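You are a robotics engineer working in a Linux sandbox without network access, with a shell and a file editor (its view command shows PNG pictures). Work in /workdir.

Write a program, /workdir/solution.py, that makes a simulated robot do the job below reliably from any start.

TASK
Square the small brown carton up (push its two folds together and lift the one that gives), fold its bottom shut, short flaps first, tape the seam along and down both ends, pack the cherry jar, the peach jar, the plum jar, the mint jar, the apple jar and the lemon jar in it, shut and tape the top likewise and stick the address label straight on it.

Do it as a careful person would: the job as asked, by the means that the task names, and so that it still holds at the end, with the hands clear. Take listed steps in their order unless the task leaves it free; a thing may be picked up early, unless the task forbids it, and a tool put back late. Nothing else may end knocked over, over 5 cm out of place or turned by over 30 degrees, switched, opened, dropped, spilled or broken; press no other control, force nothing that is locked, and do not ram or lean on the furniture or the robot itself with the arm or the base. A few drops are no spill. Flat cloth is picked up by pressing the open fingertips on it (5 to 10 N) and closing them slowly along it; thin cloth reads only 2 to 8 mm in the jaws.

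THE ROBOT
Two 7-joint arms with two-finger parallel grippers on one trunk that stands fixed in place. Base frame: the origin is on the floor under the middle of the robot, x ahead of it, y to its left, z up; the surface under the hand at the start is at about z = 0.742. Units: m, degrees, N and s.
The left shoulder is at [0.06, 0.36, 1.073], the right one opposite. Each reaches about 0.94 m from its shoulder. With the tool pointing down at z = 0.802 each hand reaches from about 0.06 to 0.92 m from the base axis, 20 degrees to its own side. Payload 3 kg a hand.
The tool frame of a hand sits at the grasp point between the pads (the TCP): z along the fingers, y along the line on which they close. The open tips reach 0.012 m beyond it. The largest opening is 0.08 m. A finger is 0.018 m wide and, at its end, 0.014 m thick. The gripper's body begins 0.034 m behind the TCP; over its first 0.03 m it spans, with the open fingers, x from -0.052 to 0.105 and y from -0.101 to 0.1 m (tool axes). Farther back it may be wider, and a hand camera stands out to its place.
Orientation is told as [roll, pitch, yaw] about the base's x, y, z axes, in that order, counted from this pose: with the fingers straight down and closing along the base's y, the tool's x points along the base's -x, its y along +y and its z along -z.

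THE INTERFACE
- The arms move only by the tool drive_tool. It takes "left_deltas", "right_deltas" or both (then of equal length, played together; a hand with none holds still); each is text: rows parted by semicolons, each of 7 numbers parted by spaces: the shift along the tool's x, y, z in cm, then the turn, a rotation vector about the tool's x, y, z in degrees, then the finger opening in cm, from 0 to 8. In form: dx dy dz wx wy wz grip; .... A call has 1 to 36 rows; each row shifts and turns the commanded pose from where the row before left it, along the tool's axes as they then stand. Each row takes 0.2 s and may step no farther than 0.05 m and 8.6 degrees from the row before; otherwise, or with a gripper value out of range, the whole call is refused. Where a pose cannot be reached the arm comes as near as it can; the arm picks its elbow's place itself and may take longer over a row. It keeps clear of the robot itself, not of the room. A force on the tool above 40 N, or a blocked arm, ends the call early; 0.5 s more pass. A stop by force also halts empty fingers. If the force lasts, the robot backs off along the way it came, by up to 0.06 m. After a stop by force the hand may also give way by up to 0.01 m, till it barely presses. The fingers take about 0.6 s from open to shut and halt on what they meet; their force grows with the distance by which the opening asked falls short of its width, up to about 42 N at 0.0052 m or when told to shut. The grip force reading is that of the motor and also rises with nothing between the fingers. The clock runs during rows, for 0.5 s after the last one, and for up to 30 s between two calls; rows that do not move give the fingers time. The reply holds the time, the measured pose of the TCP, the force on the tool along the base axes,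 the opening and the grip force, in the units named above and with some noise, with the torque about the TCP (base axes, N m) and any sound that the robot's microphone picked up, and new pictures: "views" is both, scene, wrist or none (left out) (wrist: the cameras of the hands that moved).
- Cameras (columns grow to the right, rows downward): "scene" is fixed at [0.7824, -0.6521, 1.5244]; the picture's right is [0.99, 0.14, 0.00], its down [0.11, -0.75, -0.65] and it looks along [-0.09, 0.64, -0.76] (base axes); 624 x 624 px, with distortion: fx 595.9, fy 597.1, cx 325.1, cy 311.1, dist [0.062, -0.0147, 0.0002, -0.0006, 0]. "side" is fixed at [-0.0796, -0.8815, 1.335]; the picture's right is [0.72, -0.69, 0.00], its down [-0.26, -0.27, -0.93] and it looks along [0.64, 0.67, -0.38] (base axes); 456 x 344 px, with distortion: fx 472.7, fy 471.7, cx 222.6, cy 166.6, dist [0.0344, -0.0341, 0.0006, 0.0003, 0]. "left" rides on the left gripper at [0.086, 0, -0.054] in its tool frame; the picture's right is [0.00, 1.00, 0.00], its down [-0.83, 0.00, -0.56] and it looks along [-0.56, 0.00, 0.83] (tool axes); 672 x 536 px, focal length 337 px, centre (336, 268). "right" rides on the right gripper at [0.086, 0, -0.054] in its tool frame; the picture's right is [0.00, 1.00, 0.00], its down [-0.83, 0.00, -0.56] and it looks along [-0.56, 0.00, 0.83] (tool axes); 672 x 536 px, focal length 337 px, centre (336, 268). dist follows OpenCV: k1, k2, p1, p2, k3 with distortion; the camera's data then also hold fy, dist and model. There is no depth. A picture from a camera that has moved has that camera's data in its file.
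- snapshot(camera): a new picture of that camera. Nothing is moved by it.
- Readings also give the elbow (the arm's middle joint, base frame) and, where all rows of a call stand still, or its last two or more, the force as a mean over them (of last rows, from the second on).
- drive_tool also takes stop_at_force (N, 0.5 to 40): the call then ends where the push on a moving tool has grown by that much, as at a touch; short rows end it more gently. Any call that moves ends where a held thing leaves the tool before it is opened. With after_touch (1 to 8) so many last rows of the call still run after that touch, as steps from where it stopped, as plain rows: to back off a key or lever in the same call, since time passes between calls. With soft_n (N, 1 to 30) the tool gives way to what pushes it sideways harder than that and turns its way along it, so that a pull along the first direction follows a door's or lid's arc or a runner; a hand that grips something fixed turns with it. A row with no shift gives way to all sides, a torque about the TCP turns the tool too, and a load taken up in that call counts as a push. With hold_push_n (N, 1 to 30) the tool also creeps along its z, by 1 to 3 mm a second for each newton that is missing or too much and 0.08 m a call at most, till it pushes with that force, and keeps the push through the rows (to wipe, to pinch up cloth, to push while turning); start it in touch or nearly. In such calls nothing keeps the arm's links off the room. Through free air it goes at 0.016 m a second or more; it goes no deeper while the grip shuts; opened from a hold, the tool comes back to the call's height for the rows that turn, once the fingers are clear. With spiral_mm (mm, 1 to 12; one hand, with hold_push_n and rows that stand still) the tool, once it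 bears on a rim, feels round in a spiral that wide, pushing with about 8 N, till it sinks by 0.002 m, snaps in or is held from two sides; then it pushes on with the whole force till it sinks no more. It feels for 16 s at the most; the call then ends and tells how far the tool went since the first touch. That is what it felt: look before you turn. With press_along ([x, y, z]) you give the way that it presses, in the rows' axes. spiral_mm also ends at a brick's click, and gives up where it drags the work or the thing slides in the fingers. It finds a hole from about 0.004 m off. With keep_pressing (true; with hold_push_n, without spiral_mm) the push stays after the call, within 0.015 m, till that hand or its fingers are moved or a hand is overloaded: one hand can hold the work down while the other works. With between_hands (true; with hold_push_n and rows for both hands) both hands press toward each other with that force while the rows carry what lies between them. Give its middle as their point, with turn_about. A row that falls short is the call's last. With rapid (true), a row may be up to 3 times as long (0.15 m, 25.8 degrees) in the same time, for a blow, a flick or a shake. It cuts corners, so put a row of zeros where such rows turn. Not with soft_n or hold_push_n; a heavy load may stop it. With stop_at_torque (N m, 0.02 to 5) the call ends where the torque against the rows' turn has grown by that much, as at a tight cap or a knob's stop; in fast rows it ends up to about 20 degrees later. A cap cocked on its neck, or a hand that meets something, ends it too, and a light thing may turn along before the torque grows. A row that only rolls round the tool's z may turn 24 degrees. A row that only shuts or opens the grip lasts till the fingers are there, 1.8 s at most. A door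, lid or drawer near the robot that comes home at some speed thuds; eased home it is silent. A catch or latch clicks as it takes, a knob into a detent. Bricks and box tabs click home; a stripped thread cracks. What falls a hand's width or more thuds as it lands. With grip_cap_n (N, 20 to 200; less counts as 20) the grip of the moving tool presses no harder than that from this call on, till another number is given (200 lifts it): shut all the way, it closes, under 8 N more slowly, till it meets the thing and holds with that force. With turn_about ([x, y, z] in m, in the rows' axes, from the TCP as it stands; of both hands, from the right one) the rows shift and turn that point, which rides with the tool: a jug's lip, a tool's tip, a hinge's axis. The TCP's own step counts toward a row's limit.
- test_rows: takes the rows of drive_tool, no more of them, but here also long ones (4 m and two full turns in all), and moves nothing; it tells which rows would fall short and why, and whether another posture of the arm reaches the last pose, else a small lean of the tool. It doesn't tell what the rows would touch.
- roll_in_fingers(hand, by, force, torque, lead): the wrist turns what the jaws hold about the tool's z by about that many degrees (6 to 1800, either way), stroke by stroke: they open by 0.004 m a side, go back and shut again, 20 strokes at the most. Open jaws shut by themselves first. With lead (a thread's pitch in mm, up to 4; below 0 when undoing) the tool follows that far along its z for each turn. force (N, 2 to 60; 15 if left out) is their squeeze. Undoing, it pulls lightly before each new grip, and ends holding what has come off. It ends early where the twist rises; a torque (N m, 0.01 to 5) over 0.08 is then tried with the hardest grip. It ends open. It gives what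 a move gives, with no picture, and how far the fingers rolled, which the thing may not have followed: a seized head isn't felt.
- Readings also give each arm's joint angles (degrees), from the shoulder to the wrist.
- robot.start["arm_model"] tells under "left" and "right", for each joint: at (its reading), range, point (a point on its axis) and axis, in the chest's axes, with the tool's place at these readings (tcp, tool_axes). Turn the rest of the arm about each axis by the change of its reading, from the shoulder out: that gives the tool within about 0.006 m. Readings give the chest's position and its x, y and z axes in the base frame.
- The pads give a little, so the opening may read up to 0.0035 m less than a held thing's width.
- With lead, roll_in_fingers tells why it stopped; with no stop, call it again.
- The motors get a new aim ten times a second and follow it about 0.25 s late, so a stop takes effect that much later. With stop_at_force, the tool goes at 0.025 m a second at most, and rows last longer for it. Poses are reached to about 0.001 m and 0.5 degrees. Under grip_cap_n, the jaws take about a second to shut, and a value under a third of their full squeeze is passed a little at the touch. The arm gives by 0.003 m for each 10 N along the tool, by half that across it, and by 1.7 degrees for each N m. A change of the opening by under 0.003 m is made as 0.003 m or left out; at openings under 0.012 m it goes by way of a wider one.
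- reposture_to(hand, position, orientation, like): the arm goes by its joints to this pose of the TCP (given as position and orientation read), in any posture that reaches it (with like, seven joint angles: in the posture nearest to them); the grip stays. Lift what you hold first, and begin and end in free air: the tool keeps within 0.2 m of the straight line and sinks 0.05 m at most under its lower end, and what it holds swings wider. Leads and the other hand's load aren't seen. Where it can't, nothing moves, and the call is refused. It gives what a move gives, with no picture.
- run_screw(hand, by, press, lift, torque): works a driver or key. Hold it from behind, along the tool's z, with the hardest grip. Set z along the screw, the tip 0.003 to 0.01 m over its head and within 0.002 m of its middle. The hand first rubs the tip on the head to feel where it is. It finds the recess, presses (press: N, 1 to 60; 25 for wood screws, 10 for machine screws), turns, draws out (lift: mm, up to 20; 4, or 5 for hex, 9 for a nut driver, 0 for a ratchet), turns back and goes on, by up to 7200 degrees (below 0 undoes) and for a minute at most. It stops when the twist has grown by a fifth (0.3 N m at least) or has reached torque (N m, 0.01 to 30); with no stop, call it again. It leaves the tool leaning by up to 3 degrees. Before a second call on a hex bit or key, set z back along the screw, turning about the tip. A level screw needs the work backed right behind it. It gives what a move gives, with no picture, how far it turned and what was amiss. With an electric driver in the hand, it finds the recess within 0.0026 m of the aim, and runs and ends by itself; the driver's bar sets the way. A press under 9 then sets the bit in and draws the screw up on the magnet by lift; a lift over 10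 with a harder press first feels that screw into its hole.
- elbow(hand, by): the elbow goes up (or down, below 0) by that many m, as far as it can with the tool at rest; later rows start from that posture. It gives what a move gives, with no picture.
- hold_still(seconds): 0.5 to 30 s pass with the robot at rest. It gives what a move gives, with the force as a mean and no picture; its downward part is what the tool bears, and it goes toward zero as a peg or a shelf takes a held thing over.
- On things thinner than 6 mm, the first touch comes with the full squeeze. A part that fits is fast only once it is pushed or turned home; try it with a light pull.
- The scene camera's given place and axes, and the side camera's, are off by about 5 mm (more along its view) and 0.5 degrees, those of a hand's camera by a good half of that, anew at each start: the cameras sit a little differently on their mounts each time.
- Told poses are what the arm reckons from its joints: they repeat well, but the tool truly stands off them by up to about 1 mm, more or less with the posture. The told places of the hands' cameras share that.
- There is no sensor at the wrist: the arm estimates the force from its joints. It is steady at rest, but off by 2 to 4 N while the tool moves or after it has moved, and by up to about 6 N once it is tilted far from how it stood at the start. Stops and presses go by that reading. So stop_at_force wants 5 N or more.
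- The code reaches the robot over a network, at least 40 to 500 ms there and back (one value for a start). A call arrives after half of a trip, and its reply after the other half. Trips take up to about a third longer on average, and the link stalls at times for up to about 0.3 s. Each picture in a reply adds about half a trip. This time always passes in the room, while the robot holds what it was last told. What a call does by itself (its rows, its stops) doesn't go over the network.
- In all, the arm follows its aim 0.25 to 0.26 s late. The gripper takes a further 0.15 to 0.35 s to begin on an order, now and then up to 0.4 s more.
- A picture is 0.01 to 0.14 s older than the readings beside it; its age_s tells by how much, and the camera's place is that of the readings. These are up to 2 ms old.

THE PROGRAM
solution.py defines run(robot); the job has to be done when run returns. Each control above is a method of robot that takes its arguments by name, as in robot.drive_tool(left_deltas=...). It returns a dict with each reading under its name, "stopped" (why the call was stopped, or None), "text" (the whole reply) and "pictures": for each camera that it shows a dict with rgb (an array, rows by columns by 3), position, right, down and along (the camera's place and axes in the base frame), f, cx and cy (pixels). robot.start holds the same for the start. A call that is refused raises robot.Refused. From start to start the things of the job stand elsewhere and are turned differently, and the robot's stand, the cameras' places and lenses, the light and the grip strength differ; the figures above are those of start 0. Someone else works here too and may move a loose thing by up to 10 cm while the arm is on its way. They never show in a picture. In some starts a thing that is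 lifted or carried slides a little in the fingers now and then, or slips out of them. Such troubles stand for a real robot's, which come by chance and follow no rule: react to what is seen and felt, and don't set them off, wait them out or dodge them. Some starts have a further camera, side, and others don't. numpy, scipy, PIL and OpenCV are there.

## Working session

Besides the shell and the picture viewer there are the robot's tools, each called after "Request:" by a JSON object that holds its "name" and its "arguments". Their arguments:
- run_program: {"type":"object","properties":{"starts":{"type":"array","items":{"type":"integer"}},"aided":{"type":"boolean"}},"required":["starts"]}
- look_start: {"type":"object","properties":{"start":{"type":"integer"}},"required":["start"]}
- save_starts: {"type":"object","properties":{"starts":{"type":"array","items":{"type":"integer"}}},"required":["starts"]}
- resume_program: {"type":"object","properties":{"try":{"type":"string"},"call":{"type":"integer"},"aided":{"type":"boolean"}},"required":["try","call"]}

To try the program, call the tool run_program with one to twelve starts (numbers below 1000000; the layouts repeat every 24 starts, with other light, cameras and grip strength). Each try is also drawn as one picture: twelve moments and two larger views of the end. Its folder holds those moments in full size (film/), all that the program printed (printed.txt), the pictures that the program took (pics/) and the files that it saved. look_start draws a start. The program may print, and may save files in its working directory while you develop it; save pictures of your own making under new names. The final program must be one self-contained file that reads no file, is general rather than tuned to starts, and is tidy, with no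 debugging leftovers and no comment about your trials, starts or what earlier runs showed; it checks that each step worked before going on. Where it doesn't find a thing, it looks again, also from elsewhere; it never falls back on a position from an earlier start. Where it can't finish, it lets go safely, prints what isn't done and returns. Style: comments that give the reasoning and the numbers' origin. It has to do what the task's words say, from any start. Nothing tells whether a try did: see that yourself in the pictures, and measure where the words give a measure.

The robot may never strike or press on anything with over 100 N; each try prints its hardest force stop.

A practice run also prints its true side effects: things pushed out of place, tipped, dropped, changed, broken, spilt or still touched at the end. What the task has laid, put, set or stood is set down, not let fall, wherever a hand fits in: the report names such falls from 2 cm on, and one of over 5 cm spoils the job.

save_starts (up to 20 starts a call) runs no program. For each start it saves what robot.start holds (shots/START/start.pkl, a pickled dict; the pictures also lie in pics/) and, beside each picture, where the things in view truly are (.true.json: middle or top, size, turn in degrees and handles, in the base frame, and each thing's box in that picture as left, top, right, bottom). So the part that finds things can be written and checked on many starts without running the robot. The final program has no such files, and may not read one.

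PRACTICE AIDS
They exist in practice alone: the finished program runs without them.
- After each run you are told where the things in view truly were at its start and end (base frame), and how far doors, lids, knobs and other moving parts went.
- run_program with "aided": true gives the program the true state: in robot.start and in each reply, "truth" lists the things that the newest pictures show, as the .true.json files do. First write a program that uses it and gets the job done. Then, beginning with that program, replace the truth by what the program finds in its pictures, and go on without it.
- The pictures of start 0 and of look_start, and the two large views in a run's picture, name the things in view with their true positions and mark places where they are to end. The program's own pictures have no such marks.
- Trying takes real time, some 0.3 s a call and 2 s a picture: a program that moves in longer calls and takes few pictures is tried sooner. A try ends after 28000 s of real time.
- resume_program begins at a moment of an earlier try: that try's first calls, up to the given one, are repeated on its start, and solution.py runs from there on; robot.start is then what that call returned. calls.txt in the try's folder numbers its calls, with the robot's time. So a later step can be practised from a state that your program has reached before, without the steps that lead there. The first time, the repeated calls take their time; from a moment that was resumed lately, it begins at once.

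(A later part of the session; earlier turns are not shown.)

```bash
cd /workdir; sed -n 1,420p src/f_job.py
```

```text
# ---------------------------------------------------------------- the job

# Survey stations: x, distance to each side, z, yaw (camera outward), roll (outward), pitch.
STATIONS = ((0.70, 0.225, 1.05, 0, 0, 0), (0.68, 0.225, 1.05, 0, 0, 22), (0.70, 0.27, 1.04, 90, 15, 0))
# Where the jars go, in the task's order: a, n, the hand's yaw and lean, and the side to which the jar is
# then pushed. The hand cannot reach the corners, and the middle ones go first, while there is room for it.
SLOTS = ((0, -0.027, -50, 0, 0), (0, 0.027, -50, 0, 0), (0.05, 0.015, 0, 5, 1),
         (0.05, -0.015, 0, 5, 0), (-0.05, -0.015, 180, 5, -1), (-0.05, 0.015, 180, 5, 0))
# Postures with the right hand at the carton's near end and the left one at its far end, the elbows apart.
NEAR_END, FAR_END = (0, 0, 35, 135, 15, 30, -6), (-5, 30, 30, 90, -5, 50, -130)
# With the elbow straight up, the left shoulder does not wind itself up to its stop while the gun goes round the carton.
GUN_ALOFT = (5, 14, 0, 95, 0, 90, -170)
# For the label the right elbow swings out and the forearm turns over; by way of HALF_OVER the hand stays high.
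LABEL_POSTURE = (-70, 70, 63, 122, -150, 36, 0)
HALF_OVER = Pose((0.62, -0.25, 1.06), down(95, -35, -75), 8), (-70, 0, 94, 137, -102, 59, 30)


class Job:
    def __init__(self, robot):
        self.arms, self.room = Arms(robot), Room()
        self.flat, self.angle = None, 2.0  # the lying carton and how far it is open
        self.work = None                   # where it is to stand
        self.box, self.skew = None, 0.0    # the standing carton and how far it is out of square
        self.spread = (-85, -85)           # the angles at which its long flaps rest
        self.packed = []                   # the places of the jars in it
        self.gun_home = None               # where the tape gun lay, while it is away from there
        self.hold = None                   # how it sits in the fingers, while it is held

    def withdraw(self, *hands):
        """Up, and back to the hand's own side."""
        for hand in hands:
            self.arms.go(hand, self.arms.aim[hand].raised_to(0.98))
            y = min(self.work.origin[1] + 0.38 * SIDE[hand], self.room.wall - 0.22)
            self.arms.repose(hand, Pose((0.52, y, 1.07), DOWN, 8))

    def flank(self):
        """Both hands over the standing carton's sides, cameras outward. The one nearer its middle goes first."""
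        box = self.box
        for hand in sorted(HANDS, key=lambda hand: abs(box.local(self.arms.aim[hand].place)[1])):
            self.arms.repose(hand, Pose(box.at(0, 0.14 * SIDE[hand], 0.16), box.down(-90 * SIDE[hand]), 8))

    # ------------------------------------------------------------ finding things

    def survey(self):
        arms = self.arms
        views = [arms.view(hand, arms.reply["pictures"][hand]) for hand in HANDS]
        for hand in HANDS:  # the readings are rounded; from here on the aims are known exactly
            arms.repose(hand, arms.aim[hand], arms.reply[hand + "_joint angles"])
        # The carton lies where both hands reach; the stations are laid round it.
        middle = locate(views, lying_outline, cardness, TABLE, (0.69, 0.03, 0), (0.12, 0.15), 24)[0].origin[1]
        for shift in (vec(0, 0, 0), vec(-0.06, 0.03, 0.03), vec(0.02, -0.04, -0.03)):
            for x, across, z, yaw, roll, pitch in STATIONS:
                arms.both(lambda hand: [Pose(shift + (x, middle - 0.02 + SIDE[hand] * across, z),
                                             down(-SIDE[hand] * yaw, SIDE[hand] * roll, pitch), 8)], wait=1)
                views += arms.look(*HANDS)
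            missing = self.read_room(views, middle)
            if not missing:
                return self.choose_work_place()
            views = views[-2 * len(STATIONS):]
        raise Trouble("not found: " + ", ".join(missing))

    def read_room(self, views, middle):
        """Finds everything in the survey's pictures and returns what is missing."""
        room = self.room
        lids = name_jars(gather_lids(views, (0.76, middle), (0.25, 0.55)), list(JAR_TINTS))
        self.arms.mounts = fit_mounts([group for group in lids.values() if len(group) > 1])
        for view in views:
            view.remount(self.arms.mounts[view.hand])
        room.jars = {name: lid_place(group) for name, group in lids.items()}
        # The gun is looked for left of the carton, the label's feeder right of it and the leaflet behind it.
        fits = {"carton": locate(views, lying_outline, cardness, TABLE, (0.69, middle, 0), 0.13, 24),
                "tape gun": locate(views, gun_outline, redness, GUN_Z, (0.7, middle + 0.35, 0), 0.16, 36, *HANDLE_FIT),
                "label": locate(views, label_outline, whiteness, LABEL_Z, (0.78, middle - 0.36, 0), 0.19, 42),
                "leaflet": locate(views, leaflet_outline, greyness, TABLE, (0.87, middle, 0), (0.06, 0.1), 6)}
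        self.flat, room.gun, room.label, room.leaflet = (frame for frame, _, _ in fits.values())
        room.front, right, room.wall = table_edges(views, middle)
        room.right = min(right, room.label.origin[1] - 0.06)  # the feeder stands on the table
        return [name for name, (_, _, share) in fits.items() if share < 0.35] + [
            name + " jar" for name in JAR_TINTS if len(lids.get(name, ())) < 2]

    def choose_work_place(self):
        """At the table's edge and turned by 20 degrees, both arms get round the carton, the gun too.

        Of those places it takes the one nearest the middle that leaves the hands clear of gun and feeder.
        """
        def merit(box):
            poses = [fold_pose(box, hand, -88) + 0.025 * SIDE[hand] * box.left for hand in HANDS]
            poses += [clamp_pose(hand, box.at(-0.068, 0, 0.05), box.heading, 0, -0.025) for hand in HANDS]
            poses += [fold_pose(box, "right", 90), rim_pose(box, 0, -0.068, 38),
                      clamp_pose("right", box.origin + (0.07, 0, 0.084), 10, 90, -0.01)]
            free = min(self.room.room_for(pose, self.room.jars) for pose in poses)
            return min(free, 0.015) - 0.02 * abs(box.origin[1] - 0.02)

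        places = [Frame(self.room.front + 0.068, y, 20, UPRIGHT) for y in np.arange(-0.01, 0.131, 0.01)]
        self.work = max(places, key=merit)

    def find_lying(self, views, angles, spread):
        """Fits the lying carton, which is open by about one of these angles."""
        fits = [locate(views, lying_outline, cardness, TABLE, self.flat.pose, 0.12, 18, [angle], [spread])
                for angle in angles]
        flat, (angle,), share = max(fits, key=lambda fit: fit[2])
        if share > 0.4:
            self.flat, self.angle = flat, angle
        return share > 0.4

    def look_at_lying(self, angles, spread):
        """Both cameras look in from above the folds."""
        arms = self.arms
        for shift in (0, -0.05, 0.04):
            flat = self.flat
            arms.together({hand: [arms.aim[hand].raised_to(0.93)] for hand in HANDS})
            poses = {"left": Pose(flat.at(shift, 0.15, 0.24), flat.down(-90), 8),
                     "right": Pose(flat.at(shift, -0.17, 0.24), flat.down(0, 15), 8)}
            for hand in sorted(HANDS, key=lambda hand: abs(flat.local(arms.aim[hand].place)[1])):
                arms.repose(hand, poses[hand])
            arms.together({hand: [pose] for hand, pose in poses.items()})
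            views = arms.look(*HANDS)
            self.room.notice_jars(views, flat.origin[:2], (0.22, 0.42))
            if self.find_lying(views, angles, spread):
                return
        raise Trouble("the lying carton is not to be seen")

    def find_box(self, views, flaps):
        """Fits the standing carton, its long flaps at about these angles. Returns their angles, or None."""
        skew, spread = (0, 0.1) if max(flaps) > 60 else (self.skew, 3)  # shut flaps hold it square
        box, (*angles, skew), share = locate(views, top_outline, cardness, self.box.origin[2], self.box.pose, 0.12, 15,
                                             [*flaps, skew], [8, 8, spread])
        if share < 0.4:
            return None
        self.box, self.skew = box, skew
        return angles

    def side_views(self, failure, hands=HANDS, lift=0.0):
        """The hands' cameras look in from the sides, from another place each time that they are asked."""
        for a, h in ((0, 0.15), (-0.04, 0.2), (0.04, 0.18)):
            box = self.box
            self.arms.together({hand: [Pose(box.at(a, 0.13 * SIDE[hand], h + lift), box.down(-90 * SIDE[hand]), 8)]
                                for hand in hands}, wait=1)
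            yield self.arms.look(*hands)
        raise Trouble(failure)

    def look_at_box(self, flaps, hands=HANDS):
        looks = self.side_views("the standing carton is not to be seen", hands)
        return next(filter(None, (self.find_box(views, flaps) for views in looks)))

    def look_at_open_box(self, lean):
        """Makes sure that the carton stands square, with its flaps up. From high up the fingers hide none of them."""
        self.flank()
        for views in self.side_views("the carton is not seen to stand open and square", lift=0.08):
            box, (_, skew), share = locate(views, rim_outline, cardness, self.box.origin[2], self.box.pose, 0.12, 21,
                                           [lean, 0], [4, 5])
            if share > 0.65 and abs(skew) < 8:
                self.box = box
                return

    # ------------------------------------------------------------ jars

    def hand_for(self, name):
        return "left" if self.room.jars[name][1] > self.work.origin[1] else "right"

    def keep_out(self):
        """Where the carton or the hands will come down to a jar's height before the jars are packed."""
        if self.room.carton:
            return []
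        zones = [(self.work, (-0.165, 0.165), (-0.09, 0.09)), (self.work, (-0.115, 0.125), (-0.16, 0.16)),
                 (self.work, (-0.09, -0.045), (-0.195, 0.195)),  # the cameras, when the carton is turned over
                 (self.room.gun, *OVER_HANDLE)]
        if self.box is None:
            zones += [(self.flat, (-FLAT_DEPTH, FLAT_DEPTH), (-FOLD, FOLD)),
                      (self.flat, (-0.101, 0.101), (0, FOLD + 0.08)),             # the left hand's body
                      (self.flat, (-0.025, 0.025), (-FOLD - 0.1, FOLD + 0.165))]  # its camera, and the right hand
        return zones

    def in_the_way(self, lid, margin=0.006):
        return any(outside(lid, *zone) < JAR_R + margin for zone in self.keep_out())

    def packable(self, hand, name, lid):
        return all(self.room.jar_grip(hand, name, lid, [PACK_GRIP], [lean]) for lean in (0, 5))

    def must_move(self, name):
        """Whether a jar can be taken and is in the way, or has a better place where an upright hand gets at it."""
        hand, lid = self.hand_for(name), self.room.jars[name]
        if not self.in_the_way(lid) and self.packable(hand, name, lid):
            return False
        grip = self.room.any_grip(hand, name, *PARKING)
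        return bool(grip and self.free_spot(hand, name, *grip[1:3], self.in_the_way(lid)))

    def clear_the_table(self):
        """Near jars go first, which makes room for a hand that leans over to the far ones."""
        jars = self.room.jars
        for _ in range(2 * len(JAR_TINTS)):
            name = next(filter(self.must_move, sorted(jars, key=lambda name: jars[name][0])), None)
            if not name:
                break
            self.carry(name, self.set_aside)
        if any(self.in_the_way(lid, 0) for lid in jars.values()):
            raise Trouble("the jars cannot be cleared away")

    def carry(self, name, errand, *details):
        """Runs an errand with a jar and tells whether it got there. One that slips out is found and stood up."""
        arms, hand = self.arms, self.hand_for(name)
        if arms.aim[other(hand)].place[2] < 1.05:
            self.withdraw(other(hand))
        with suppress(Slipped):
            errand(hand, name, *details)
            return True
        for _ in range(4):
            fallen = self.look_below(hand, name)
            if not fallen:
                return False
            with suppress(Slipped):
                self.stand_up(hand, name, fallen)
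        raise Trouble(f"the {name} jar does not get back on its foot")

    def look_below(self, hand, name):
        """Finds a jar that has left the hand. Returns its Frame if it lies on its side."""
        arms, views, sightings = self.arms, [], []
        below = self.room.jars[name] = vec(*arms.aim[hand].place[:2], TABLE + JAR_H)
        arms.go(hand, arms.aim[hand].raised_to(TRANSIT), arms.aim[hand].raised_to(TRANSIT + 0.05).opened(8))
        for yaw in (0, -90, 20, -60):
            arms.repose(hand, Pose((min(below[0], 0.75), below[1], TRANSIT + 0.08), down(yaw * SIDE[hand]), 8))
            views += arms.look(hand)
            if name in self.room.notice_jars(views[-1:], below[:2], 0.2, self.is_packed):
                # A lying jar's label can pass for a lid, but not at the same place from two sides.
                if any(norm(self.room.jars[name] - place) < 0.004 for place in sightings):
                    return None
                sightings.append(self.room.jars[name])
        fallen = find_fallen_jar(views, name, below, 0.2)
        if self.room.in_carton(fallen.origin) if fallen else not sightings:
            raise Trouble(f"the {name} jar slipped out and is lost or out of reach")
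        return fallen

    def stand_up(self, hand, name, fallen):
        """Lays a fallen jar where there is room, grips it anew leaning toward its lid, and leans the other way.

        The hand keeps off the table up to 31 degrees. That is enough: a jar settles upright from a tilt of up to 39.
        """
        arms, over = self.arms, vec(*fallen.at(0.006, 0)[:2], TABLE + JAR_H)
        lying, tilted = -0.027, -0.011  # the TCP against a standing jar's lid, when the jar touches the table
        # Jaws that stand nearly across the jar turn it into line.
        twists = TWISTS[abs(sin(bearing(hand, over) - SIDE[hand] * TWISTS - fallen.heading)) < sin(16)]
        grip = self.room.jar_grip(hand, name, over, [lying], (0, -10, 10), twists=twists)
        if not grip:
            raise Trouble(f"the {name} jar lies where there is no room for the hand")
        yaw, lean, *_ = grip
        toward_lid = -31 * np.sign(cos(yaw - fallen.heading))
        pose = upright_grip(over + lying * Z, yaw, lean, JAR_OPEN + 0.4)
        self.swing_to(hand, pose.raised_to(TRANSIT).place, yaw, lean)
        arms.go(hand, pose + 0.06 * Z, pose + 0.025 * Z, step=0.02)
        arms.creep(hand, pose)
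        for setting in ((lean, lying, toward_lid), (-toward_lid, tilted, -toward_lid)):
            arms.set_grip(hand, 0, grip_cap_n=200)
            if not self.holds_jar(hand):
                return arms.set_grip(hand, JAR_OPEN)
            self.set_down(hand, name, *setting)

    def free_spot(self, hand, name, lean, height, at_need):
        """The free place nearest the table's front on the hand's side and the yaw to set a jar down there, or None.

        At need it may be one from which the jar has to be moved once more before it is packed.
        """
        room, side = self.room, SIDE[hand]
        leftmost = room.wall - 0.1 - 0.2 * sin(abs(lean))  # the hand's body and its wrist swing round as it turns
        spots = [vec(x, y, TABLE + JAR_H) for x in np.arange(room.front + 0.045, 0.82, 0.01)
                 for y in np.arange(room.right + 0.04, leftmost, 0.01) if side * (y - self.work.origin[1]) > 0]
        spots.sort(key=lambda spot: spot[0] + 0.4 * side * spot[1])
        spots = [spot for spot in spots if not self.in_the_way(spot, 0.012)]
        for space, final in [(0.022, True), (0.012, True)] + [(0.008, False)] * at_need:
            for spot in spots:
                if room.clearance(spot + circle(JAR_R, 12) - JAR_H * Z, [name]) > space:
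                    grip = room.jar_grip(hand, name, spot, [height], [lean])
                    if grip and (not final or self.packable(hand, name, spot)):
                        return spot, grip[0]
        return None

    def swing_to(self, hand, place, yaw, lean, **options):
        """Moves an upright hand, turning it the way round that its last joint allows and keeping it within reach."""
        start, way = self.arms.aim[hand], []
        goal = upright_grip(place, yaw, lean, start.grip)
        twist = yaw_of(hand, goal) - yaw_of(hand, start)
        tilt = Rotation.from_matrix(start.axes.T @ turn(Z, -twist) @ goal.axes).as_rotvec()
        for share in np.arange(1, 6) / 6:
            axes = turn(Z, share * twist) @ start.axes @ Rotation.from_rotvec(share * tilt).as_matrix()
            pose = Pose(start.place + share * (goal.place - start.place), axes, start.grip)
            way.append(pose - 1.2 * max(0.012 - spare_reach(hand, pose), 0) * turn(Z, bearing(hand, pose.place)) @ X)
        self.arms.go(hand, *way, goal, **options)

    def take_jar(self, hand, name, heights, leans):
        """Looks at the jar from close above, grips it and lifts it. Returns the grip's lean and height."""
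        arms, room, hover = self.arms, self.room, 0.06
        for _ in range(8):
            arms.go(hand, arms.aim[hand].raised_to(TRANSIT).opened(JAR_OPEN))
            lid, grip = room.jars[name], room.any_grip(hand, name, heights, leans)
            if not grip:
                raise Cramped(f"no way to grip the {name} jar")
            yaw, lean, height, way_out = grip
            try:
                self.swing_to(hand, vec(*lid[:2], TRANSIT) + way_out, yaw, lean)
                arms.go(hand, upright_grip(lid + hover * Z + way_out, yaw, lean, JAR_OPEN), step=0.03, wait=1)
            except Trouble:  # the arm has wound itself up or met something
                self.withdraw(hand)
            else:
                seen = name in room.notice_jars(arms.look(hand), lid[:2], 0.14, self.is_packed)
                if not seen:  # from higher up it sees more
                    room.jars[name], hover = room.former.pop(name, lid), min(hover + 0.08, 0.25)
                    continue
                if hover > 0.15 or norm(room.jars[name] - lid) > 0.008:
                    hover = 0.06
                    continue
                if self.lift_jar(hand, upright_grip(room.jars[name] + height * Z, yaw, lean, JAR_OPEN), way_out):
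                    return lean, height
            leans = [each for each in leans if each != lean] or leans
        raise Cramped(f"the {name} jar cannot be picked up")

    def lift_jar(self, hand, pose, way_out):
        """Tells whether the jar came along. If not, the hand gets clear of it."""
        arms, clear = self.arms, pose + way_out
        with suppress(Trouble):  # a finger that meets the lid stops the hand
            arms.go(hand, clear.raised_to(TABLE + JAR_H + 0.025), clear, pose, step=0.012, wait=1)
            arms.set_grip(hand, 0, grip_cap_n=200)
            if self.holds_jar(hand):
                arms.go(hand, *[each.opened(0) for each in (pose + 0.003 * Z, clear + 0.003 * Z, clear + 0.02 * Z)],
                        step=0.01)
            if self.holds_jar(hand):
                return True
        with suppress(Trouble):  # it rises as it opens, since the fingertips may rest on the lid
            arms.go(hand, arms.aim[hand].opened(JAR_OPEN) + 0.005 * Z, wait=2)
            arms.go(hand, clear.raised_to(arms.aim[hand].place[2]), clear + 0.05 * Z, step=0.012)
        return False

    def holds_jar(self, hand):
        return abs(self.arms.opening(hand) - 2 * JAR_R) < 0.006

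    def is_packed(self, place):
        return any(norm(self.box.local(place)[:2] - slot) < 0.025 for slot in self.packed)

    def set_aside(self, hand, name):
        lean, height = self.take_jar(hand, name, *PARKING)
        self.set_down(hand, name, lean, height, lean)
        self.arms.go(hand, self.arms.aim[hand].raised_to(TRANSIT), step=0.025)

    def set_down(self, hand, name, lean, height, lean_after):
        """Lowers the held jar onto a free place. The hand stays round it, open."""
        arms = self.arms
        found = self.free_spot(hand, name, lean_after, height, True)
        if not found:
            raise Trouble(f"no room for the {name} jar")
        spot, yaw = found
        # The jar's foot passes over the feeder, or over the spread flaps.
        carry = (UPRIGHT + 0.03 if self.room.carton else LABEL_Z + 0.015) + JAR_H + height
        arms.go(hand, arms.aim[hand].raised_to(carry), step=0.03)
        self.swing_to(hand, vec(*spot[:2], carry), yaw, lean, step=0.03)
        pose = upright_grip(spot + height * Z, yaw, lean, 0)
        arms.go(hand, pose + 0.02 * Z, pose + 0.01 * Z, step=0.02)
        arms.creep(hand, pose)
        arms.set_grip(hand, JAR_OPEN)
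        arms.go(hand, upright_grip(pose.place, yaw, lean_after, JAR_OPEN), swing=5)
        self.room.jars[name] = spot

    # ------------------------------------------------------------ squaring up

    def square_up(self):
        """Pushes the folds together and lifts the right one, whose hinge lies higher, till the walls stand upright."""
        # The fingers' edges are set at the two hinges; a carton that stays flat is tried a little higher or lower.
        for left, right in ((0.0034, 0.0095), (0.0027, 0.0085), (0.0042, 0.0105), (0.0027, 0.0105)):
            for _ in range(3):
                self.clear_the_table()
                self.look_at_lying([self.angle], 0.1 if self.angle < 5 else 6)
                if not any(map(self.in_the_way, self.room.jars.values())):
                    break
            risen = True
            with suppress(Trouble):  # after a stop by force the cameras tell how far it got
                risen = self.open_by_folds({"left": left, "right": right})
            apart = 0.02 * self.flat.left
            self.arms.both(lambda hand: [self.arms.aim[hand] + SIDE[hand] * apart + 0.005 * Z], step=0.006)
            if risen:
                self.look_at_lying(range(4, 45, 8), 4)
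                if self.angle > 18:
                    return
        raise Trouble("the carton stays flat")

    def open_by_folds(self, heights):
        arms, flat = self.arms, self.flat

        def follow(angles, push, **options):
            poses = [squeeze_poses(flat, angle, push(angle), heights) for angle in angles]
            arms.both(lambda hand: [pose[hand] for pose in poses], wait=1, **options)

        beside = squeeze_poses(flat, 2, -0.015, heights)
        arms.both(lambda hand: [beside[hand].raised_to(0.9), beside[hand] + 0.015 * Z], step=0.03)
        follow([2], lambda angle: -0.015, step=0.004)
        follow([2], lambda angle: 0.012, step=0.004)  # about 22 N

        def push(angle):
            return np.interp(angle, [8, 20, 40], [0.012, 0.006, 0.002])

        follow(range(4, 35, 2), push, step=0.01)
        # If the walls have risen, the folds are now 0.345 m apart; a carton that lifts like a plank keeps its 0.36.
        span = norm(arms.reading("left").world(vec(-0.009, 0, TIP)) - arms.reading("right").world(vec(0, -0.04, TIP)))
        opened = span < 0.351
        if opened:
            follow([*range(36, 50, 2), *range(50, 58), *range(58, 93, 2)], push, step=0.01)  # at 54 it meets the lump
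            follow([92], lambda angle: -0.012, step=0.003)  # the hook gets off the wall's top before it sinks
            follow(range(89, 19, -3), lambda angle: -0.012, step=0.02)
        else:
            follow(range(32, 1, -3), push, step=0.01)
        return opened

    def stand_bottom_up(self):
        """Stands the carton on its top flaps and opens it past square, since its creases spring back by 48 degrees."""
        arms, flat = self.arms, self.flat
        self.withdraw("right")
        # The upper wall's bottom flap is pinched in line with the carton's balance point.
        offset = -HALF_W * cos(self.angle)
        crease = flat.at(-WALL_H / 2, FOLD - HALF_L + offset, 0.0055 + 2 * HALF_W * sin(self.angle))

        def carrying(place, dip, grip=0):
            return Pose(place, flat.down(-90, PINCH_TWIST, dip - 90), grip)
```

```bash
cd /workdir; cat src/a_base.py src/d_room.py
```

```text
"""Squares up a flat carton, tapes it, packs six jars in it, shuts it and labels it.

Units are metres and degrees, finger openings in moves are in cm. All is found with the two hand
cameras; contact is felt as lag, the distance by which a compliant arm stays behind its aim.
"""
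import warnings
from contextlib import suppress
from functools import partial
from itertools import product

import cv2
import numpy as np
from scipy.optimize import least_squares, linear_sum_assignment
from scipy.spatial.transform import Rotation

warnings.filterwarnings("ignore")  # gimbal lock of level hands, means over hidden pixels

X, Y, Z = np.eye(3)
HANDS = ("left", "right")
SIDE = {"left": 1, "right": -1}
TABLE = 0.742  # height of the work surface, from the robot's description
TIP = 0.012    # the fingertips reach this far beyond the TCP

# Sizes of the things, as they measure in the pictures.
HALF_L, HALF_W = 0.107, 0.0765  # from the carton's middle to the middle of its walls
WALL_H, FLAP, CARD = 0.09, 0.076, 0.003
JAR_R, JAR_H = 0.023, 0.056
LID_RADII = 0.0112, 0.0146, 0.0172, 0.0203, 0.025  # in the white, on the ring, in the white, on the rim, beyond
LABEL_L, LABEL_W = 0.114, 0.076
LABEL_Z = TABLE + 0.075         # the label lies on top of its feeder


class Trouble(Exception):
    """A step did not work."""


class Slipped(Trouble):
    """A held thing left the fingers."""


class Jolted(Trouble):
    """The force on a hand stopped the arms."""


class Cramped(Trouble):
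    """The hand does not get at a thing."""


def other(hand):
    return HANDS[hand == "left"]


def vec(*values):
    return np.array(values, float)


def sin(angle):
    return np.sin(np.radians(angle))


def cos(angle):
    return np.cos(np.radians(angle))


def norm(v):
    return np.linalg.norm(v, axis=-1)


def turn(axis, angle):
    return Rotation.from_rotvec(np.asarray(axis, float) / norm(axis) * np.radians(angle)).as_matrix()


DOWN = np.diag([-1.0, 1.0, -1.0])  # the tool's axes at orientation [0, 0, 0]


def down(yaw=0.0, roll=0.0, pitch=0.0):
    """Fingers down and turned by yaw, then leant about the base's x (roll) and y (pitch)."""
    return turn(Y, pitch) @ turn(X, roll) @ turn(Z, yaw) @ DOWN


def box_corners(xs, ys, zs):
    return np.array([(x, y, z) for x in xs for y in ys for z in zs], float)


class Frame:
    """A level frame: a runs along the heading, n to its left, h up."""

    def __init__(self, x, y, heading, z):
        self.origin, self.heading = vec(x, y, z), heading
        self.axes = turn(Z, heading)
        self.along, self.left = self.axes[:, 0], self.axes[:, 1]

    def at(self, a, n, h=0.0):
        return self.origin + self.axes @ vec(a, n, h)

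    def world(self, points):
        return self.origin + points @ self.axes.T

    def local(self, points):
        return (points - self.origin) @ self.axes

    def down(self, yaw=0.0, roll=0.0, pitch=0.0):
        return self.axes @ down(yaw, roll, pitch)

    @property
    def pose(self):
        return vec(*self.origin[:2], self.heading)


# ---------------------------------------------------------------- what stands where

TRANSIT = TABLE + 0.19  # the TCP's height on its way: above the upright carton's open flaps
JAR_OPEN = 6.4          # 9 mm to spare on each side of a jar
PARK_GRIP = -0.008      # the TCP over the lid when a jar is set aside,
PACK_GRIP = 0.004       # and when it is packed: the hand's body must stay above the carton's rim
PARKING = (PARK_GRIP, PACK_GRIP), sorted(range(-44, 45, 4), key=abs)  # the heights and leans open to the former
TWISTS = np.arange(-105, 196, 7.5)  # the hand's yaws against its arm that the last joint allows


def outside(points, frame, *ranges):
    """The distance of points from a rectangle (ranges of a and n) or a box (also of h) in a frame."""
    local = frame.local(points)[..., :len(ranges)]
    low, high = np.transpose(ranges)
    return norm(np.maximum(0, np.maximum(low - local, local - high)))


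def upright_grip(place, yaw, lean, grip):
    """Leaning about the line on which the fingers close keeps the pads upright on a jar."""
    return Pose(place, turn(Z, yaw) @ down(pitch=-lean), grip)


class Room:
    """The things on the table as last seen, and the room that they leave for the hands."""

    def __init__(self):
        self.jars = {}      # the middles of the lids, for the jars that are yet to be packed
        self.former = {}    # their old places, till a second look bears out that they were moved
        self.gun = self.label = self.leaflet = None
        self.carton = None  # while it stands open, with its long flaps spread
        self.front = self.right = self.wall = None

    def roofs(self):
        """What a jar can stand under: the label's free end and the spread flaps, whose last 15 mm give way."""
        roofs = [(self.label, (-LABEL_L / 2, 0), (-LABEL_W / 2, LABEL_W / 2), 0.001)]
        return roofs + [(self.carton, (-HALF_L, HALF_L), (-0.14, 0.14), 0.01)] * bool(self.carton)

    def clearance(self, points, but=(), floor=-1.0):
        """The least distance from points to all that stands there. Roofs count as solid down to floor below them."""
        blocks = [(self.gun, (-0.06, 0.06), (-0.012, 0.012), (-1, 0.018)),
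                  (self.gun, (0.06, 0.25), (-0.05, 0.08), (-1, 0.028)),
                  (self.label, (-0.033, 0.086), (-0.06, 0.06), (-1, 0))]  # its feeder
        blocks += [(self.carton, (-0.11, 0.11), (-0.08, 0.08), (-1, FLAP))] * bool(self.carton)
        blocks += [(*roof, (floor, top)) for *roof, top in self.roofs()]
        a, n, h = self.leaflet.local(points).T
        ahead = np.maximum(LEAFLET_SLOPE * h - a, 0) / np.hypot(1, LEAFLET_SLOPE)
        gaps = [self.wall - points[:, 1], np.hypot(ahead, np.maximum(abs(n) - LEAFLET_HALF, 0))]
        gaps += [outside(points, *block) for block in blocks]
        gaps += [np.hypot(np.maximum(norm((points - lid)[:, :2]) - JAR_R, 0), np.maximum(points[:, 2] - lid[2], 0))
                 for name, lid in self.jars.items() if name not in but]
        return np.min(gaps)

    def room_for(self, pose, but=(), floor=-1.0):
        return self.clearance(pose.world(np.vstack(hand_parts(pose.grip))), but, floor)

    def in_carton(self, place):
        return bool(self.carton) and outside(place, self.carton, (-HALF_L, HALF_L), (-HALF_W, HALF_W)) == 0

    def room_on_way(self, name, lid, pose, way_out):
        """For a hand that comes down way_out from a jar, slides in round it, and leaves with it by the same way."""
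        if any(outside(lid + way_out, *roof) < JAR_R + 0.002 for *roof, _ in self.roofs()):
            return 0.0
        gaps = [self.room_for(pose + way_out, [name])]
        for share in (0, 1 / 3, 2 / 3) if way_out.any() else ():
            jar = lid + circle(JAR_R, 12) + (share + 1 / 3) * way_out - 0.01 * Z
            gaps += [self.room_for(pose + share * way_out, [name], -0.012), self.clearance(jar, [name], -0.012)]
        return min(gaps)

    def jar_grip(self, hand, name, lid, heights, leans, slide=0.0, twists=TWISTS):
        """The handiest way to stand round a jar, as (yaw, lean, height, way out), or None."""
        if self.in_carton(lid):  # it slipped in there: the hand fits in as it does for packing
            a, n, _ = self.carton.local(lid)
            yaw = self.carton.heading + (-50 if abs(a) < 0.02 else 0 if a > 0 else 180)
            return (yaw, leans[0], PACK_GRIP + CARD, 0 * Z) if abs(a) < 0.058 and abs(n) < 0.035 else None
        best, best_score = None, -np.inf
        for height, lean, twist in product(heights, leans, twists):
            # Beyond 12 mm more room is of no use; then the least twist and lean and the deepest grip win.
            cost = 2e-5 * abs(twist) + 1e-4 * abs(lean) + 0.2 * height
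            if 0.012 - cost < best_score:
                continue
            yaw = bearing(hand, lid) - SIDE[hand] * twist
            pose, way_out = upright_grip(lid + height * Z, yaw, lean, JAR_OPEN), slide * turn(Z, yaw) @ X
            # Close to the robot a hand that leans would line up with its forearm, where the wrist is singular.
            singular = norm((pose.world(-0.21 * Z) - SHOULDER[hand])[:2]) < 0.45 + 0.004 * abs(lean)
            spare = min(spare_reach(hand, each) for each in (pose, pose + way_out, pose.raised_to(TRANSIT) + way_out))
            if spare > 0.007 and not singular:
                # The forearm's end bulges by 0.06 to 0.09 m, according to how it is turned.
                bulge = (self.clearance(wrist_of(hand, pose)[None]) - 0.07) / 3
                free = min(self.room_on_way(name, lid, pose, way_out), spare / 2, bulge, 0.012)
                if free > 0.003 and free - cost > best_score:
                    best, best_score = (yaw, lean, height, way_out), free - cost
        return best

    def any_grip(self, hand, name, heights, leans):
        """From under a roof a jar is drawn out level."""
        grips = (self.jar_grip(hand, name, self.jars[name], heights, leans, slide)
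                 for slide in (0, 0.02, -0.02, 0.04, -0.04, 0.06, -0.06))
        return next(filter(None, grips), None)

    def notice_jars(self, views, middle, reach, ignore=lambda place: False):
        """Takes the jars' places from new pictures, also of those that were moved. Returns the names seen."""
        seen, strays = {}, []
        for group in gather_lids(views, middle, reach):
            place = lid_place(group)
            known = [name for name, lid in self.jars.items() if norm(lid - place) < 0.015]
            if known:
                seen[known[0]] = place
                self.former.pop(known[0], None)
            elif not ignore(place):
                strays.append(group)
        missing = [name for name in self.jars if name not in seen]
        for name, group in name_jars(strays, missing, self.jars).items():
            if norm(lid_place(group) - self.jars[name]) < 0.13:  # things are moved by 0.1 m at most
                seen[name] = lid_place(group)
                self.former.setdefault(name, self.jars[name])
        self.jars.update(seen)
        return list(seen)
```

```bash
cd /workdir; sed -n 420,760p src/f_job.py
```

```text
            return Pose(place, flat.down(-90, PINCH_TWIST, dip - 90), grip)

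        # The hand dips by 25 degrees to keep its body off the table. The carton gives way by 6 mm as the flap bends up.
        pinch = carrying(crease + (PINCH - 0.006) * (Z * sin(20) - flat.along * cos(20)), 25, 8)
        ready = pinch - 0.05 * flat.along
        arms.repose("left", carrying(ready.place + 0.14 * Z, 90))
        arms.go("left", carrying(ready.place + 0.1 * Z, 50, 8), ready + 0.03 * Z, ready)
        arms.go("left", pinch, step=0.015, wait=1)
        self.pinch_flap("left")

        def hanging(dip):
            """The carton is above the jars by the time that it swings out of the place where it lay."""
            free = np.interp(dip, [25, 64], [0.015, JAR_H + 0.012])
            hangs = (PINCH + WALL_H + FLAP) * sin(dip) + 0.09 * cos(dip)
            return carrying(vec(*pinch.place[:2], TABLE + free + hangs), dip)

        box = Frame(*self.work.pose, BOTTOM_UP)
        angle = 39  # it was opened to 88, and off its side its weight no longer holds it shut
        stand = shear_pose(box, "left", angle, offset, 0)
        arms.go("left", *map(hanging, range(25, 91, 13)), stand + (JAR_H + 0.016) * Z, stand + 0.02 * Z,
                step=0.025, swing=6)
        arms.go("left", stand - 0.003 * Z, step=0.004, wait=2)
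        reach = np.clip(arms.reading("left").place[2] - BOTTOM_UP, PINCH - 0.004, PINCH + 0.01)
        self.box = box

        offsets = {"left": offset, "right": -0.02}  # away from the sharp corner, where a finger would not fit in

        def shear(angles, lean=22, hands=HANDS, **options):
            arms.together({hand: [shear_pose(box, hand, each, offsets[hand], lean, reach) for each in angles]
                           for hand in hands}, **options)

        shear([angle], 10, ["left"], swing=5)  # any more and the stiff crease would tip the carton
        pinch = shear_pose(box, "right", angle, offsets["right"], 14, reach).opened(6.6)
        arms.repose("right", pinch + 0.08 * Z - 0.03 * box.left)
        arms.go("right", pinch + 0.045 * Z, pinch, step=0.015, wait=1)
        self.pinch_flap("right")
        # The corners stop at 135 degrees; then the flaps begin to twist the fingers open.
        shear(np.linspace(angle, 128, 20), wait=1)
        pinched = sum(map(arms.opening, HANDS))
        for each in range(137, 153, 3):
            shear([each], wait=2)
            if sum(map(arms.opening, HANDS)) > pinched + 0.001:
                break
        shear([each], wait=25)  # the set grows for some seconds
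        shear(np.linspace(each, 88, 13))
        shear([88], lean=18, wait=1)
        for hand in ("right", "left"):
            arms.set_grip(hand, 4)
        arms.both(lambda hand: [arms.aim[hand] + 0.07 * Z + 0.04 * SIDE[hand] * box.left], step=0.025)

    def pinch_flap(self, hand):
        self.arms.set_grip(hand, 0, grip_cap_n=25)
        if not 0.0015 < self.arms.opening(hand) < 0.012:
            raise Trouble("the fingers missed the flap")

    # ------------------------------------------------------------ folding

    def splay(self, lean):
        """Bends the long flaps, which now lean out by lean, to 150 degrees. From there they spring back to level."""
        self.look_at_open_box(lean)
        arms, box = self.arms, self.box
        arms.make_fists()
        arms.both(lambda hand: [splay_pose(box, hand, 12) + 0.06 * Z, splay_pose(box, hand, 12)], step=0.025)
        arms.both(lambda hand: [splay_pose(box, hand, angle) for angle in range(0, -151, -10)], wait=8)
        arms.both(lambda hand: [splay_pose(box, hand, angle) for angle in range(-135, -59, 15)]
                  + [splay_pose(box, hand, -60) + 0.08 * Z])
        self.spread = self.look_at_box((-85, -85))
        if max(self.spread) > -60:
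            raise Trouble("a long flap does not stay out of the way")

    def crease_short_flaps(self, deepest):
        """Overbends both at once, so that the carton stays put, and tells whether they gave. They spring back to 60."""
        arms, creasing, gave = self.arms, partial(crease_pose, self.box, self.skew), False
        arms.repose("right", creasing("right", -24) + 0.1 * Z, NEAR_END)
        arms.repose("left", creasing("left", -24) + 0.1 * Z, FAR_END)
        arms.make_fists()
        with suppress(Jolted):  # in a carton that is pushed askew they jam on the walls; let go, it springs back
            arms.both(lambda hand: [creasing(hand, -24) + 0.05 * Z, creasing(hand, -24)], step=0.025)
            arms.both(lambda hand: [creasing(hand, angle) for angle in np.linspace(0, deepest, 12)], wait=12)
            arms.both(lambda hand: [creasing(hand, angle) for angle in (*range(deepest, 30, -15), 30)])
            gave = True
        arms.both(lambda hand: [arms.aim[hand] + 0.1 * Z])
        self.spread = self.look_at_box(self.spread)
        return gave

    def fold_shut(self, deepest):
        """Short flaps first, then the long ones. The right hand is left holding both of these down."""
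        if not any(self.crease_short_flaps(deepest) for _ in range(3)):
            raise Trouble("the short flaps do not fold")

        # The right fingers hold both short flaps down on the wall's edge, which also anchors the carton.
        arms, box = self.arms, self.box
        hold = rim_pose(box, 0, -0.079, 10)
        arms.together({"left": [Pose(box.at(-0.02, 0.2, 0.15), box.down(-90, -30), 8)], "right": [hold + 0.1 * Z]})
        arms.go("right", hold + 0.05 * Z, hold + 0.004 * Z, step=0.015, wait=2)
        arms.press("right", -Z, 0.006)
        self.fold_long_flap("left", self.spread[0], 0.006)
        arms.go("right", hold + 0.05 * Z - 0.02 * box.left)
        _, rest = self.look_at_box((90, self.spread[1]), ["right"])

        # Now the left hand is the anchor. It stands up on its pads meanwhile, or the carton would tip.
        anchor = [rim_pose(self.box, -0.025, 0.04, lean) - 0.006 * Z for lean in (40, 30, 20, 10)]
        arms.go("left", *anchor, swing=5)
        _, rest = self.look_at_box((90, rest), ["right"])  # the pads may have drawn it along
        box = self.box
        self.fold_long_flap("right", rest, 0.003)
        arms.go("left", *anchor[::-1], swing=5)
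        # The right hand turns about its near finger till the far one lies on the left flap, and frees the left hand.
        pressing, pivot = arms.aim["right"], box.at(-0.012, 0.05 - HALF_W, CARD / 2)
        twisted = pressing.turned(turn(Z, 33), pivot)
        arms.go("right", *[pressing.turned(turn(Z, angle) @ turn(box.left, -3), pivot) for angle in (0, 8, 16, 24, 33)])
        arms.creep("right", twisted, twisted - 0.0065 * Z, swing=1)
        shut = fold_pose(box, "left", 90)
        arms.go("left", shut + 0.01 * box.left + 0.015 * Z, shut + 0.12 * box.left + 0.08 * Z)
        if min(self.look_at_box((90, 90), ["left"])) < 72:
            raise Trouble("the long flaps are not shut")

    def fold_long_flap(self, hand, rest, press):
        box = self.box
        beside = fold_pose(box, hand, rest) + 0.025 * SIDE[hand] * box.left
        way = [fold_pose(box, hand, angle) for angle in np.linspace(rest, 76, 17)]
        self.arms.go(hand, beside + 0.06 * Z, beside)
        self.arms.creep(hand, *way[:3])  # at first it is pushed nearly edge on
        self.arms.go(hand, *way[3:])
        # At 90 degrees the flap lands hard on the short ones.
        self.arms.creep(hand, fold_pose(box, hand, 83), fold_pose(box, hand, 90), fold_pose(box, hand, 90) - press * Z)

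    # ------------------------------------------------------------ taping

    def find_gun(self, views, share):
        """Tells whether it is seen to lie where it was last. One that has fallen may point any way."""
        gun, _, found = locate(views, gun_outline, redness, GUN_Z, self.room.gun.pose, 0.2, 180, *HANDLE_FIT)
        if found < share or not hub_is_up(views, gun):
            return False
        gun.heading = (gun.heading + 180) % 360 - 180
        stays, self.room.gun = norm(gun.origin - self.room.gun.origin) < 0.015, gun
        return stays

    def grip_gun(self):
        """Finds the gun, makes sure from close above that it still lies there, and grips its handle."""
        arms, room = self.arms, self.room
        for shift in (0, -0.04, 0.02, -0.02, 0.04, 0):
            views = []
            for a, n, yaw in ((0.04, -0.05, -90), (0.05, 0, -180)):
                arms.repose("left", Pose(room.gun.at(a + shift, n, 0.21), room.gun.down(yaw), 8))
                views += arms.look("left")
            if not self.find_gun(views, 0.5):
                continue
            arms.go("left", gun_pose(room.gun).opened(8) + 0.08 * Z, step=0.03, wait=1)
            if self.find_gun(arms.look("left"), 0.7):
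                pose = gun_pose(room.gun).opened(5)
                with suppress(Trouble):  # a finger that meets the handle stops the hand
                    arms.go("left", pose + 0.05 * Z, pose + 0.02 * Z, step=0.015)
                    arms.go("left", pose + 0.006 * Z, step=0.005)
                    arms.creep("left", pose)
                    arms.set_grip("left", 0, grip_cap_n=200)
                    if abs(arms.opening("left") - GUN_HANDLE) < 0.004:
                        return
            arms.go("left", arms.aim["left"].opened(5), gun_pose(room.gun).opened(5) + 0.2 * Z, step=0.025)
        raise Cramped("the tape gun cannot be picked up")

    def over_gun(self):
        """Between the gun's place and the carton, where the wrist has room to turn it."""
        return Pose((0.62, self.box.origin[1] + 0.25, 1.1), turn(Y, 35) @ gun_pose(self.gun_home).axes, 0)

    def carry_gun(self, errand):
        """Tries an errand till it succeeds. For that the gun is picked up as need be, also where it has fallen."""
        arms, holding = self.arms, self.arms.aim["right"]
        for _ in range(5):
            try:
                if not self.hold:
                    self.grip_gun()
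                    self.gun_home, self.hold = self.gun_home or self.room.gun, GunHold(hub_rim(arms.picture("left")))
                    arms.shift("left", 0.02 * Z, step=0.01)
                    arms.shift("left", 0.18 * Z, step=0.03)
                    arms.repose("left", self.over_gun(), GUN_ALOFT)
                if errand():
                    return
            except Slipped:
                self.hold, self.room.gun = None, Frame(*arms.aim["left"].place[:2], self.gun_home.heading, GUN_Z)
                arms.go("right", holding, step=CREEP)
                arms.go("left", arms.aim["left"].opened(8).raised_to(1.0))
        raise Trouble("the tape gun does not stay in the fingers")

    def bring_gun(self):
        """Nose down to the near end. If it has turned in the fingers, it is laid back to be taken anew."""
        self.arms.go("left", self.hold.pose(self.box, -0.128, 0.06, 90, 0.08))
        seated = np.median(abs(hub_rim(self.arms.picture("left")) - self.hold.rim)) < 15  # pixels: 4 degrees or 3 mm
        if not seated:
            self.put_gun_back()
        return seated

    def put_gun_back(self):
        """It comes down from high up, because its nose may hang low, and by feel, because it may have slid down."""
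        arms, home = self.arms, gun_pose(self.gun_home) - self.hold.slid * self.gun_home.along
        arms.go("left", arms.aim["left"].raised_to(1.08), self.over_gun())
        arms.repose("left", home + 0.2 * Z)
        arms.go("left", home + 0.042 * Z, step=0.015, wait=2)  # the fingers reach that far down the handle's sides
        for h in np.linspace(0.036, 0, 7):
            if arms.lag("left")[2] < 0.003:
                arms.creep("left", home + h * Z)
        arms.set_grip("left", 5)
        self.room.gun, self.gun_home, self.hold = self.gun_home, None, None
        arms.shift("left", 0.2 * Z)
        return True

    def roll(self, *path, **options):
        """Leads the gun's roller through points (a, h, pitch)."""
        self.arms.go("left", *[self.hold.pose(self.box, *point) for point in path], **options)

    def pin_carton(self):
        """The right hand holds it by the top of its wall, beside the seam, with about 20 N."""
        arms, hold = self.arms, rim_pose(self.box, 0, -0.068, 38)
        arms.go("right", arms.aim["right"] + 0.02 * Z, hold + 0.025 * Z, hold + 0.006 * Z, step=0.02, wait=1)
        arms.creep("right", hold - 0.0075 * Z)

    def roll_on_wall(self, a, heights, pitch, force):
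        """From a, the roller goes in to the end wall and along it. Returns where it touched and whether tape stuck.

        Tape that sticks is heard to rip off the roll. That takes some 4 N at the roller, which is all that
        a grip of 25 N can give through so long a lever. So a weak hand is turned askew on the handle:
        its fingers then wedge it, with a leverage that grows by 3 % for each degree.
        """
        arms, hold, inward = self.arms, self.hold, -np.sign(a)

        def lag():
            return -inward * arms.lag("left", hold.roller) @ self.box.along

        def wanted():
            """The arm gives by about 0.27 mm for each newton, and by 1.7 degrees for each newton metre."""
            return force * (0.00027 + np.radians(1.7) * (arms.aim["left"].axes @ hold.roller)[2] ** 2)

        self.roll((a, heights[0], pitch), step=0.004, wait=2)
        free = lag()
        touch, aim = a + inward * np.array(arms.press("left", inward * self.box.along, wanted(), hold.roller))
        # Each newton at the roller takes 6 N of grip, or 10 degrees.
        hold.askew = -inward * np.clip(10 * (force - arms.reply["left_grip_force"] / 6.2), 0, 18)
        self.roll((aim, heights[0], pitch), swing=1.5, wait=1)
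        arms.sounds = ""
        for h in heights[1:]:
            aim += inward * np.clip(wanted() + free - lag(), -0.001, 0.0015)
            self.roll((aim, h, pitch), step=0.005, wait=1)
        return touch, "rip" in arms.sounds

    def lay_strip(self, force):
        """Up the near wall, along the seam and down the far wall, where the blade cuts the tape."""
        arms, hold, roll = self.arms, self.hold, self.roll
        end, heights = HALF_L + CARD / 2 + ROLLER_R, np.linspace(-0.011, -TAIL, 5)
        for more in (0, 0.5, 1):
            roll((-end - 0.02, 0.03, 90), (-end - 0.02, -TAIL, 74))
            near, stuck = self.roll_on_wall(-end - 0.012, heights[::-1], 74, force + more)
            # Eased off, the fingers pull the handle straight; it has then rocked out by its width times the angle.
            hold.slid, hold.askew = hold.slid + GUN_HANDLE * sin(abs(hold.askew)), 0
            roll((near, heights[0], 74), step=0.005, wait=3)
            # Under load the roller locks on the edge, so it is eased round it.
            roll((near + 0.003, 0.001, 78), (near + 0.005, 0.009, 85), (near + 0.011, 0.015, 92),
                 (near + 0.021, 0.018, 100), step=0.008, swing=4, wait=2)
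            if stuck:
                break
        else:
            raise Trouble("the tape does not take")
        top = 0.018 - arms.press("left", -Z, 0.003, hold.roller)[1]
        roll((near + 0.044, top, 100), step=0.008, wait=1)
        self.pin_carton()  # the tape now holds the flaps
        # The gun tips back on the way: below 135 degrees its blade would cut the tape at the far wall.
        # The leaflet allows no more than 143, and each degree takes 3 mm of the arm's reach.
        far = near + 2 * end
        back = np.clip(141 + spare_reach("left", hold.pose(self.box, far + 0.012, -TAIL, 143)) / 0.003, 137, 143)
        roll((0, top, 104), (0.046, top, 118), (far - 0.029, top, back), step=0.012, swing=5)
        roll((far - 0.016, top - 0.001, back), (far - 0.004, top, back), (far + 0.006, 0.004, back), step=0.005)
        wall, _ = self.roll_on_wall(far + 0.009, heights, back, force)
        # Tipped forward, the blade meets the tape. The roller eases off and goes on a little, which keeps that taut.
        arms.sounds = ""
        for k, pitch in enumerate(range(137, 116, -4)):
            roll((wall - 0.002 + 0.001 * k, -TAIL - 0.002 * (k + 1), pitch), swing=2, wait=2)
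            if "snap" in arms.sounds or norm(arms.lag("left")) > 0.006:  # or the gun's frame bears on the carton
                break
        roll((wall + 0.012, -TAIL, pitch), (wall + 0.014, 0.04, 115), step=0.02)
        roll((0.05, 0.08, 90, 0.1))

    def taped(self):
        """Looks at both ends, and tells whether tape covers the seam and runs down each of them."""
        arms, box = self.arms, self.box
        arms.shift("right", 0.1 * Z)
        self.flank()
        if min(self.look_at_box((90, 90))) < 72:
            raise Trouble("the tape does not hold the flaps")
        box = self.box
        arms.repose("right", Pose(box.at(-0.14, -0.01, 0.11), box.down(0, 10), 8), NEAR_END)
        arms.repose("left", Pose(box.at(0.14, 0.01, 0.11), box.down(-180, -10), 8), FAR_END)
        far, near = arms.look(*HANDS)
        self.flank()
        seam, end = [(a, CARD / 2) for a in np.linspace(-0.1, 0.1, 11)], HALF_L + CARD / 2
        depths = (-0.01, -0.018, -0.026, -0.034)  # the other strip's tails may reach up to here
        found = [tape_contrast([far, near], box, seam), tape_contrast([near], box, [(-end, h) for h in depths]),
                 tape_contrast([far], box, [(end, h) for h in depths])]
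        return all((contrasts > 0.1).mean() > 0.7 for contrasts in found)  # tape gives 0.3, bare card 0

    def tape(self):
        for again in (0, 1):
            if again:
                self.arms.go("right", rim_pose(self.box, 0, -0.068, 38) + 0.08 * Z)
                self.pin_carton()
            self.carry_gun(self.bring_gun)
            self.lay_strip(5.2 + again)
            with suppress(Cramped):  # if it has fallen badly, the job goes on as far as it can without it
                self.carry_gun(self.put_gun_back)
            if self.taped():
                return
        raise Trouble("the tape does not cover the seam and both ends")

    # ------------------------------------------------------------ turning over

    def turn_over(self):
        """Both hands lay the carton on its far end; then the left one lifts it upright by a flap."""
        arms, box, work = self.arms, self.box, self.work
        # The hands clamp it near the end that comes up, so that they stay high over the table.
        start, heading = box.at(-0.068, 0, -0.024), 10
        lying = vec(work.origin[0] + 0.07, work.origin[1], TABLE + HALF_L + CARD / 2 + 0.068)
        rim = FLAP + WALL_H - 0.023  # from the clamp to the open flaps' edges

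        def clamp(*stages, **options):
            arms.both(lambda hand: [clamp_pose(hand, *stage) for stage in stages], **options)

        for hand, like in (("left", (15, 25, 0, 125, 120, 70, -160)), ("right", (-10, 45, 20, 90, 65, 85, -130))):
            arms.repose(hand, clamp_pose(hand, start + 0.15 * Z, box.heading, 0, -0.04), like)
        clamp((start, box.heading, 0, -0.025), (start, box.heading, 0, -0.008), step=0.025)
        clamp((start, box.heading, 0, 0.005), step=0.003, wait=2)  # about 9 N
        arc = []
        for roll in np.linspace(0, 90, 13):
            place = start + (lying - start) * roll / 90
            place[2] = TABLE + 0.02 + (lying[2] - TABLE) * sin(roll) + rim * cos(roll)
            arc.append((place, box.heading + (heading - box.heading) * roll / 90, roll, 0.005))
        clamp(*arc, step=0.02)
        clamp((lying, heading, 90, 0.005), step=0.005, wait=2)
        clamp((lying, heading, 90, -0.006), step=0.004)
        clamp((lying + 0.02 * Z, heading, 90, -0.03), (lying + 0.12 * Z, heading, 90, -0.05))
        self.withdraw("right")

        def carrying(place, yaw, roll, grip=0):
            return Pose(place, turn(Z, yaw) @ down(180, 0, roll - 90), grip)
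```

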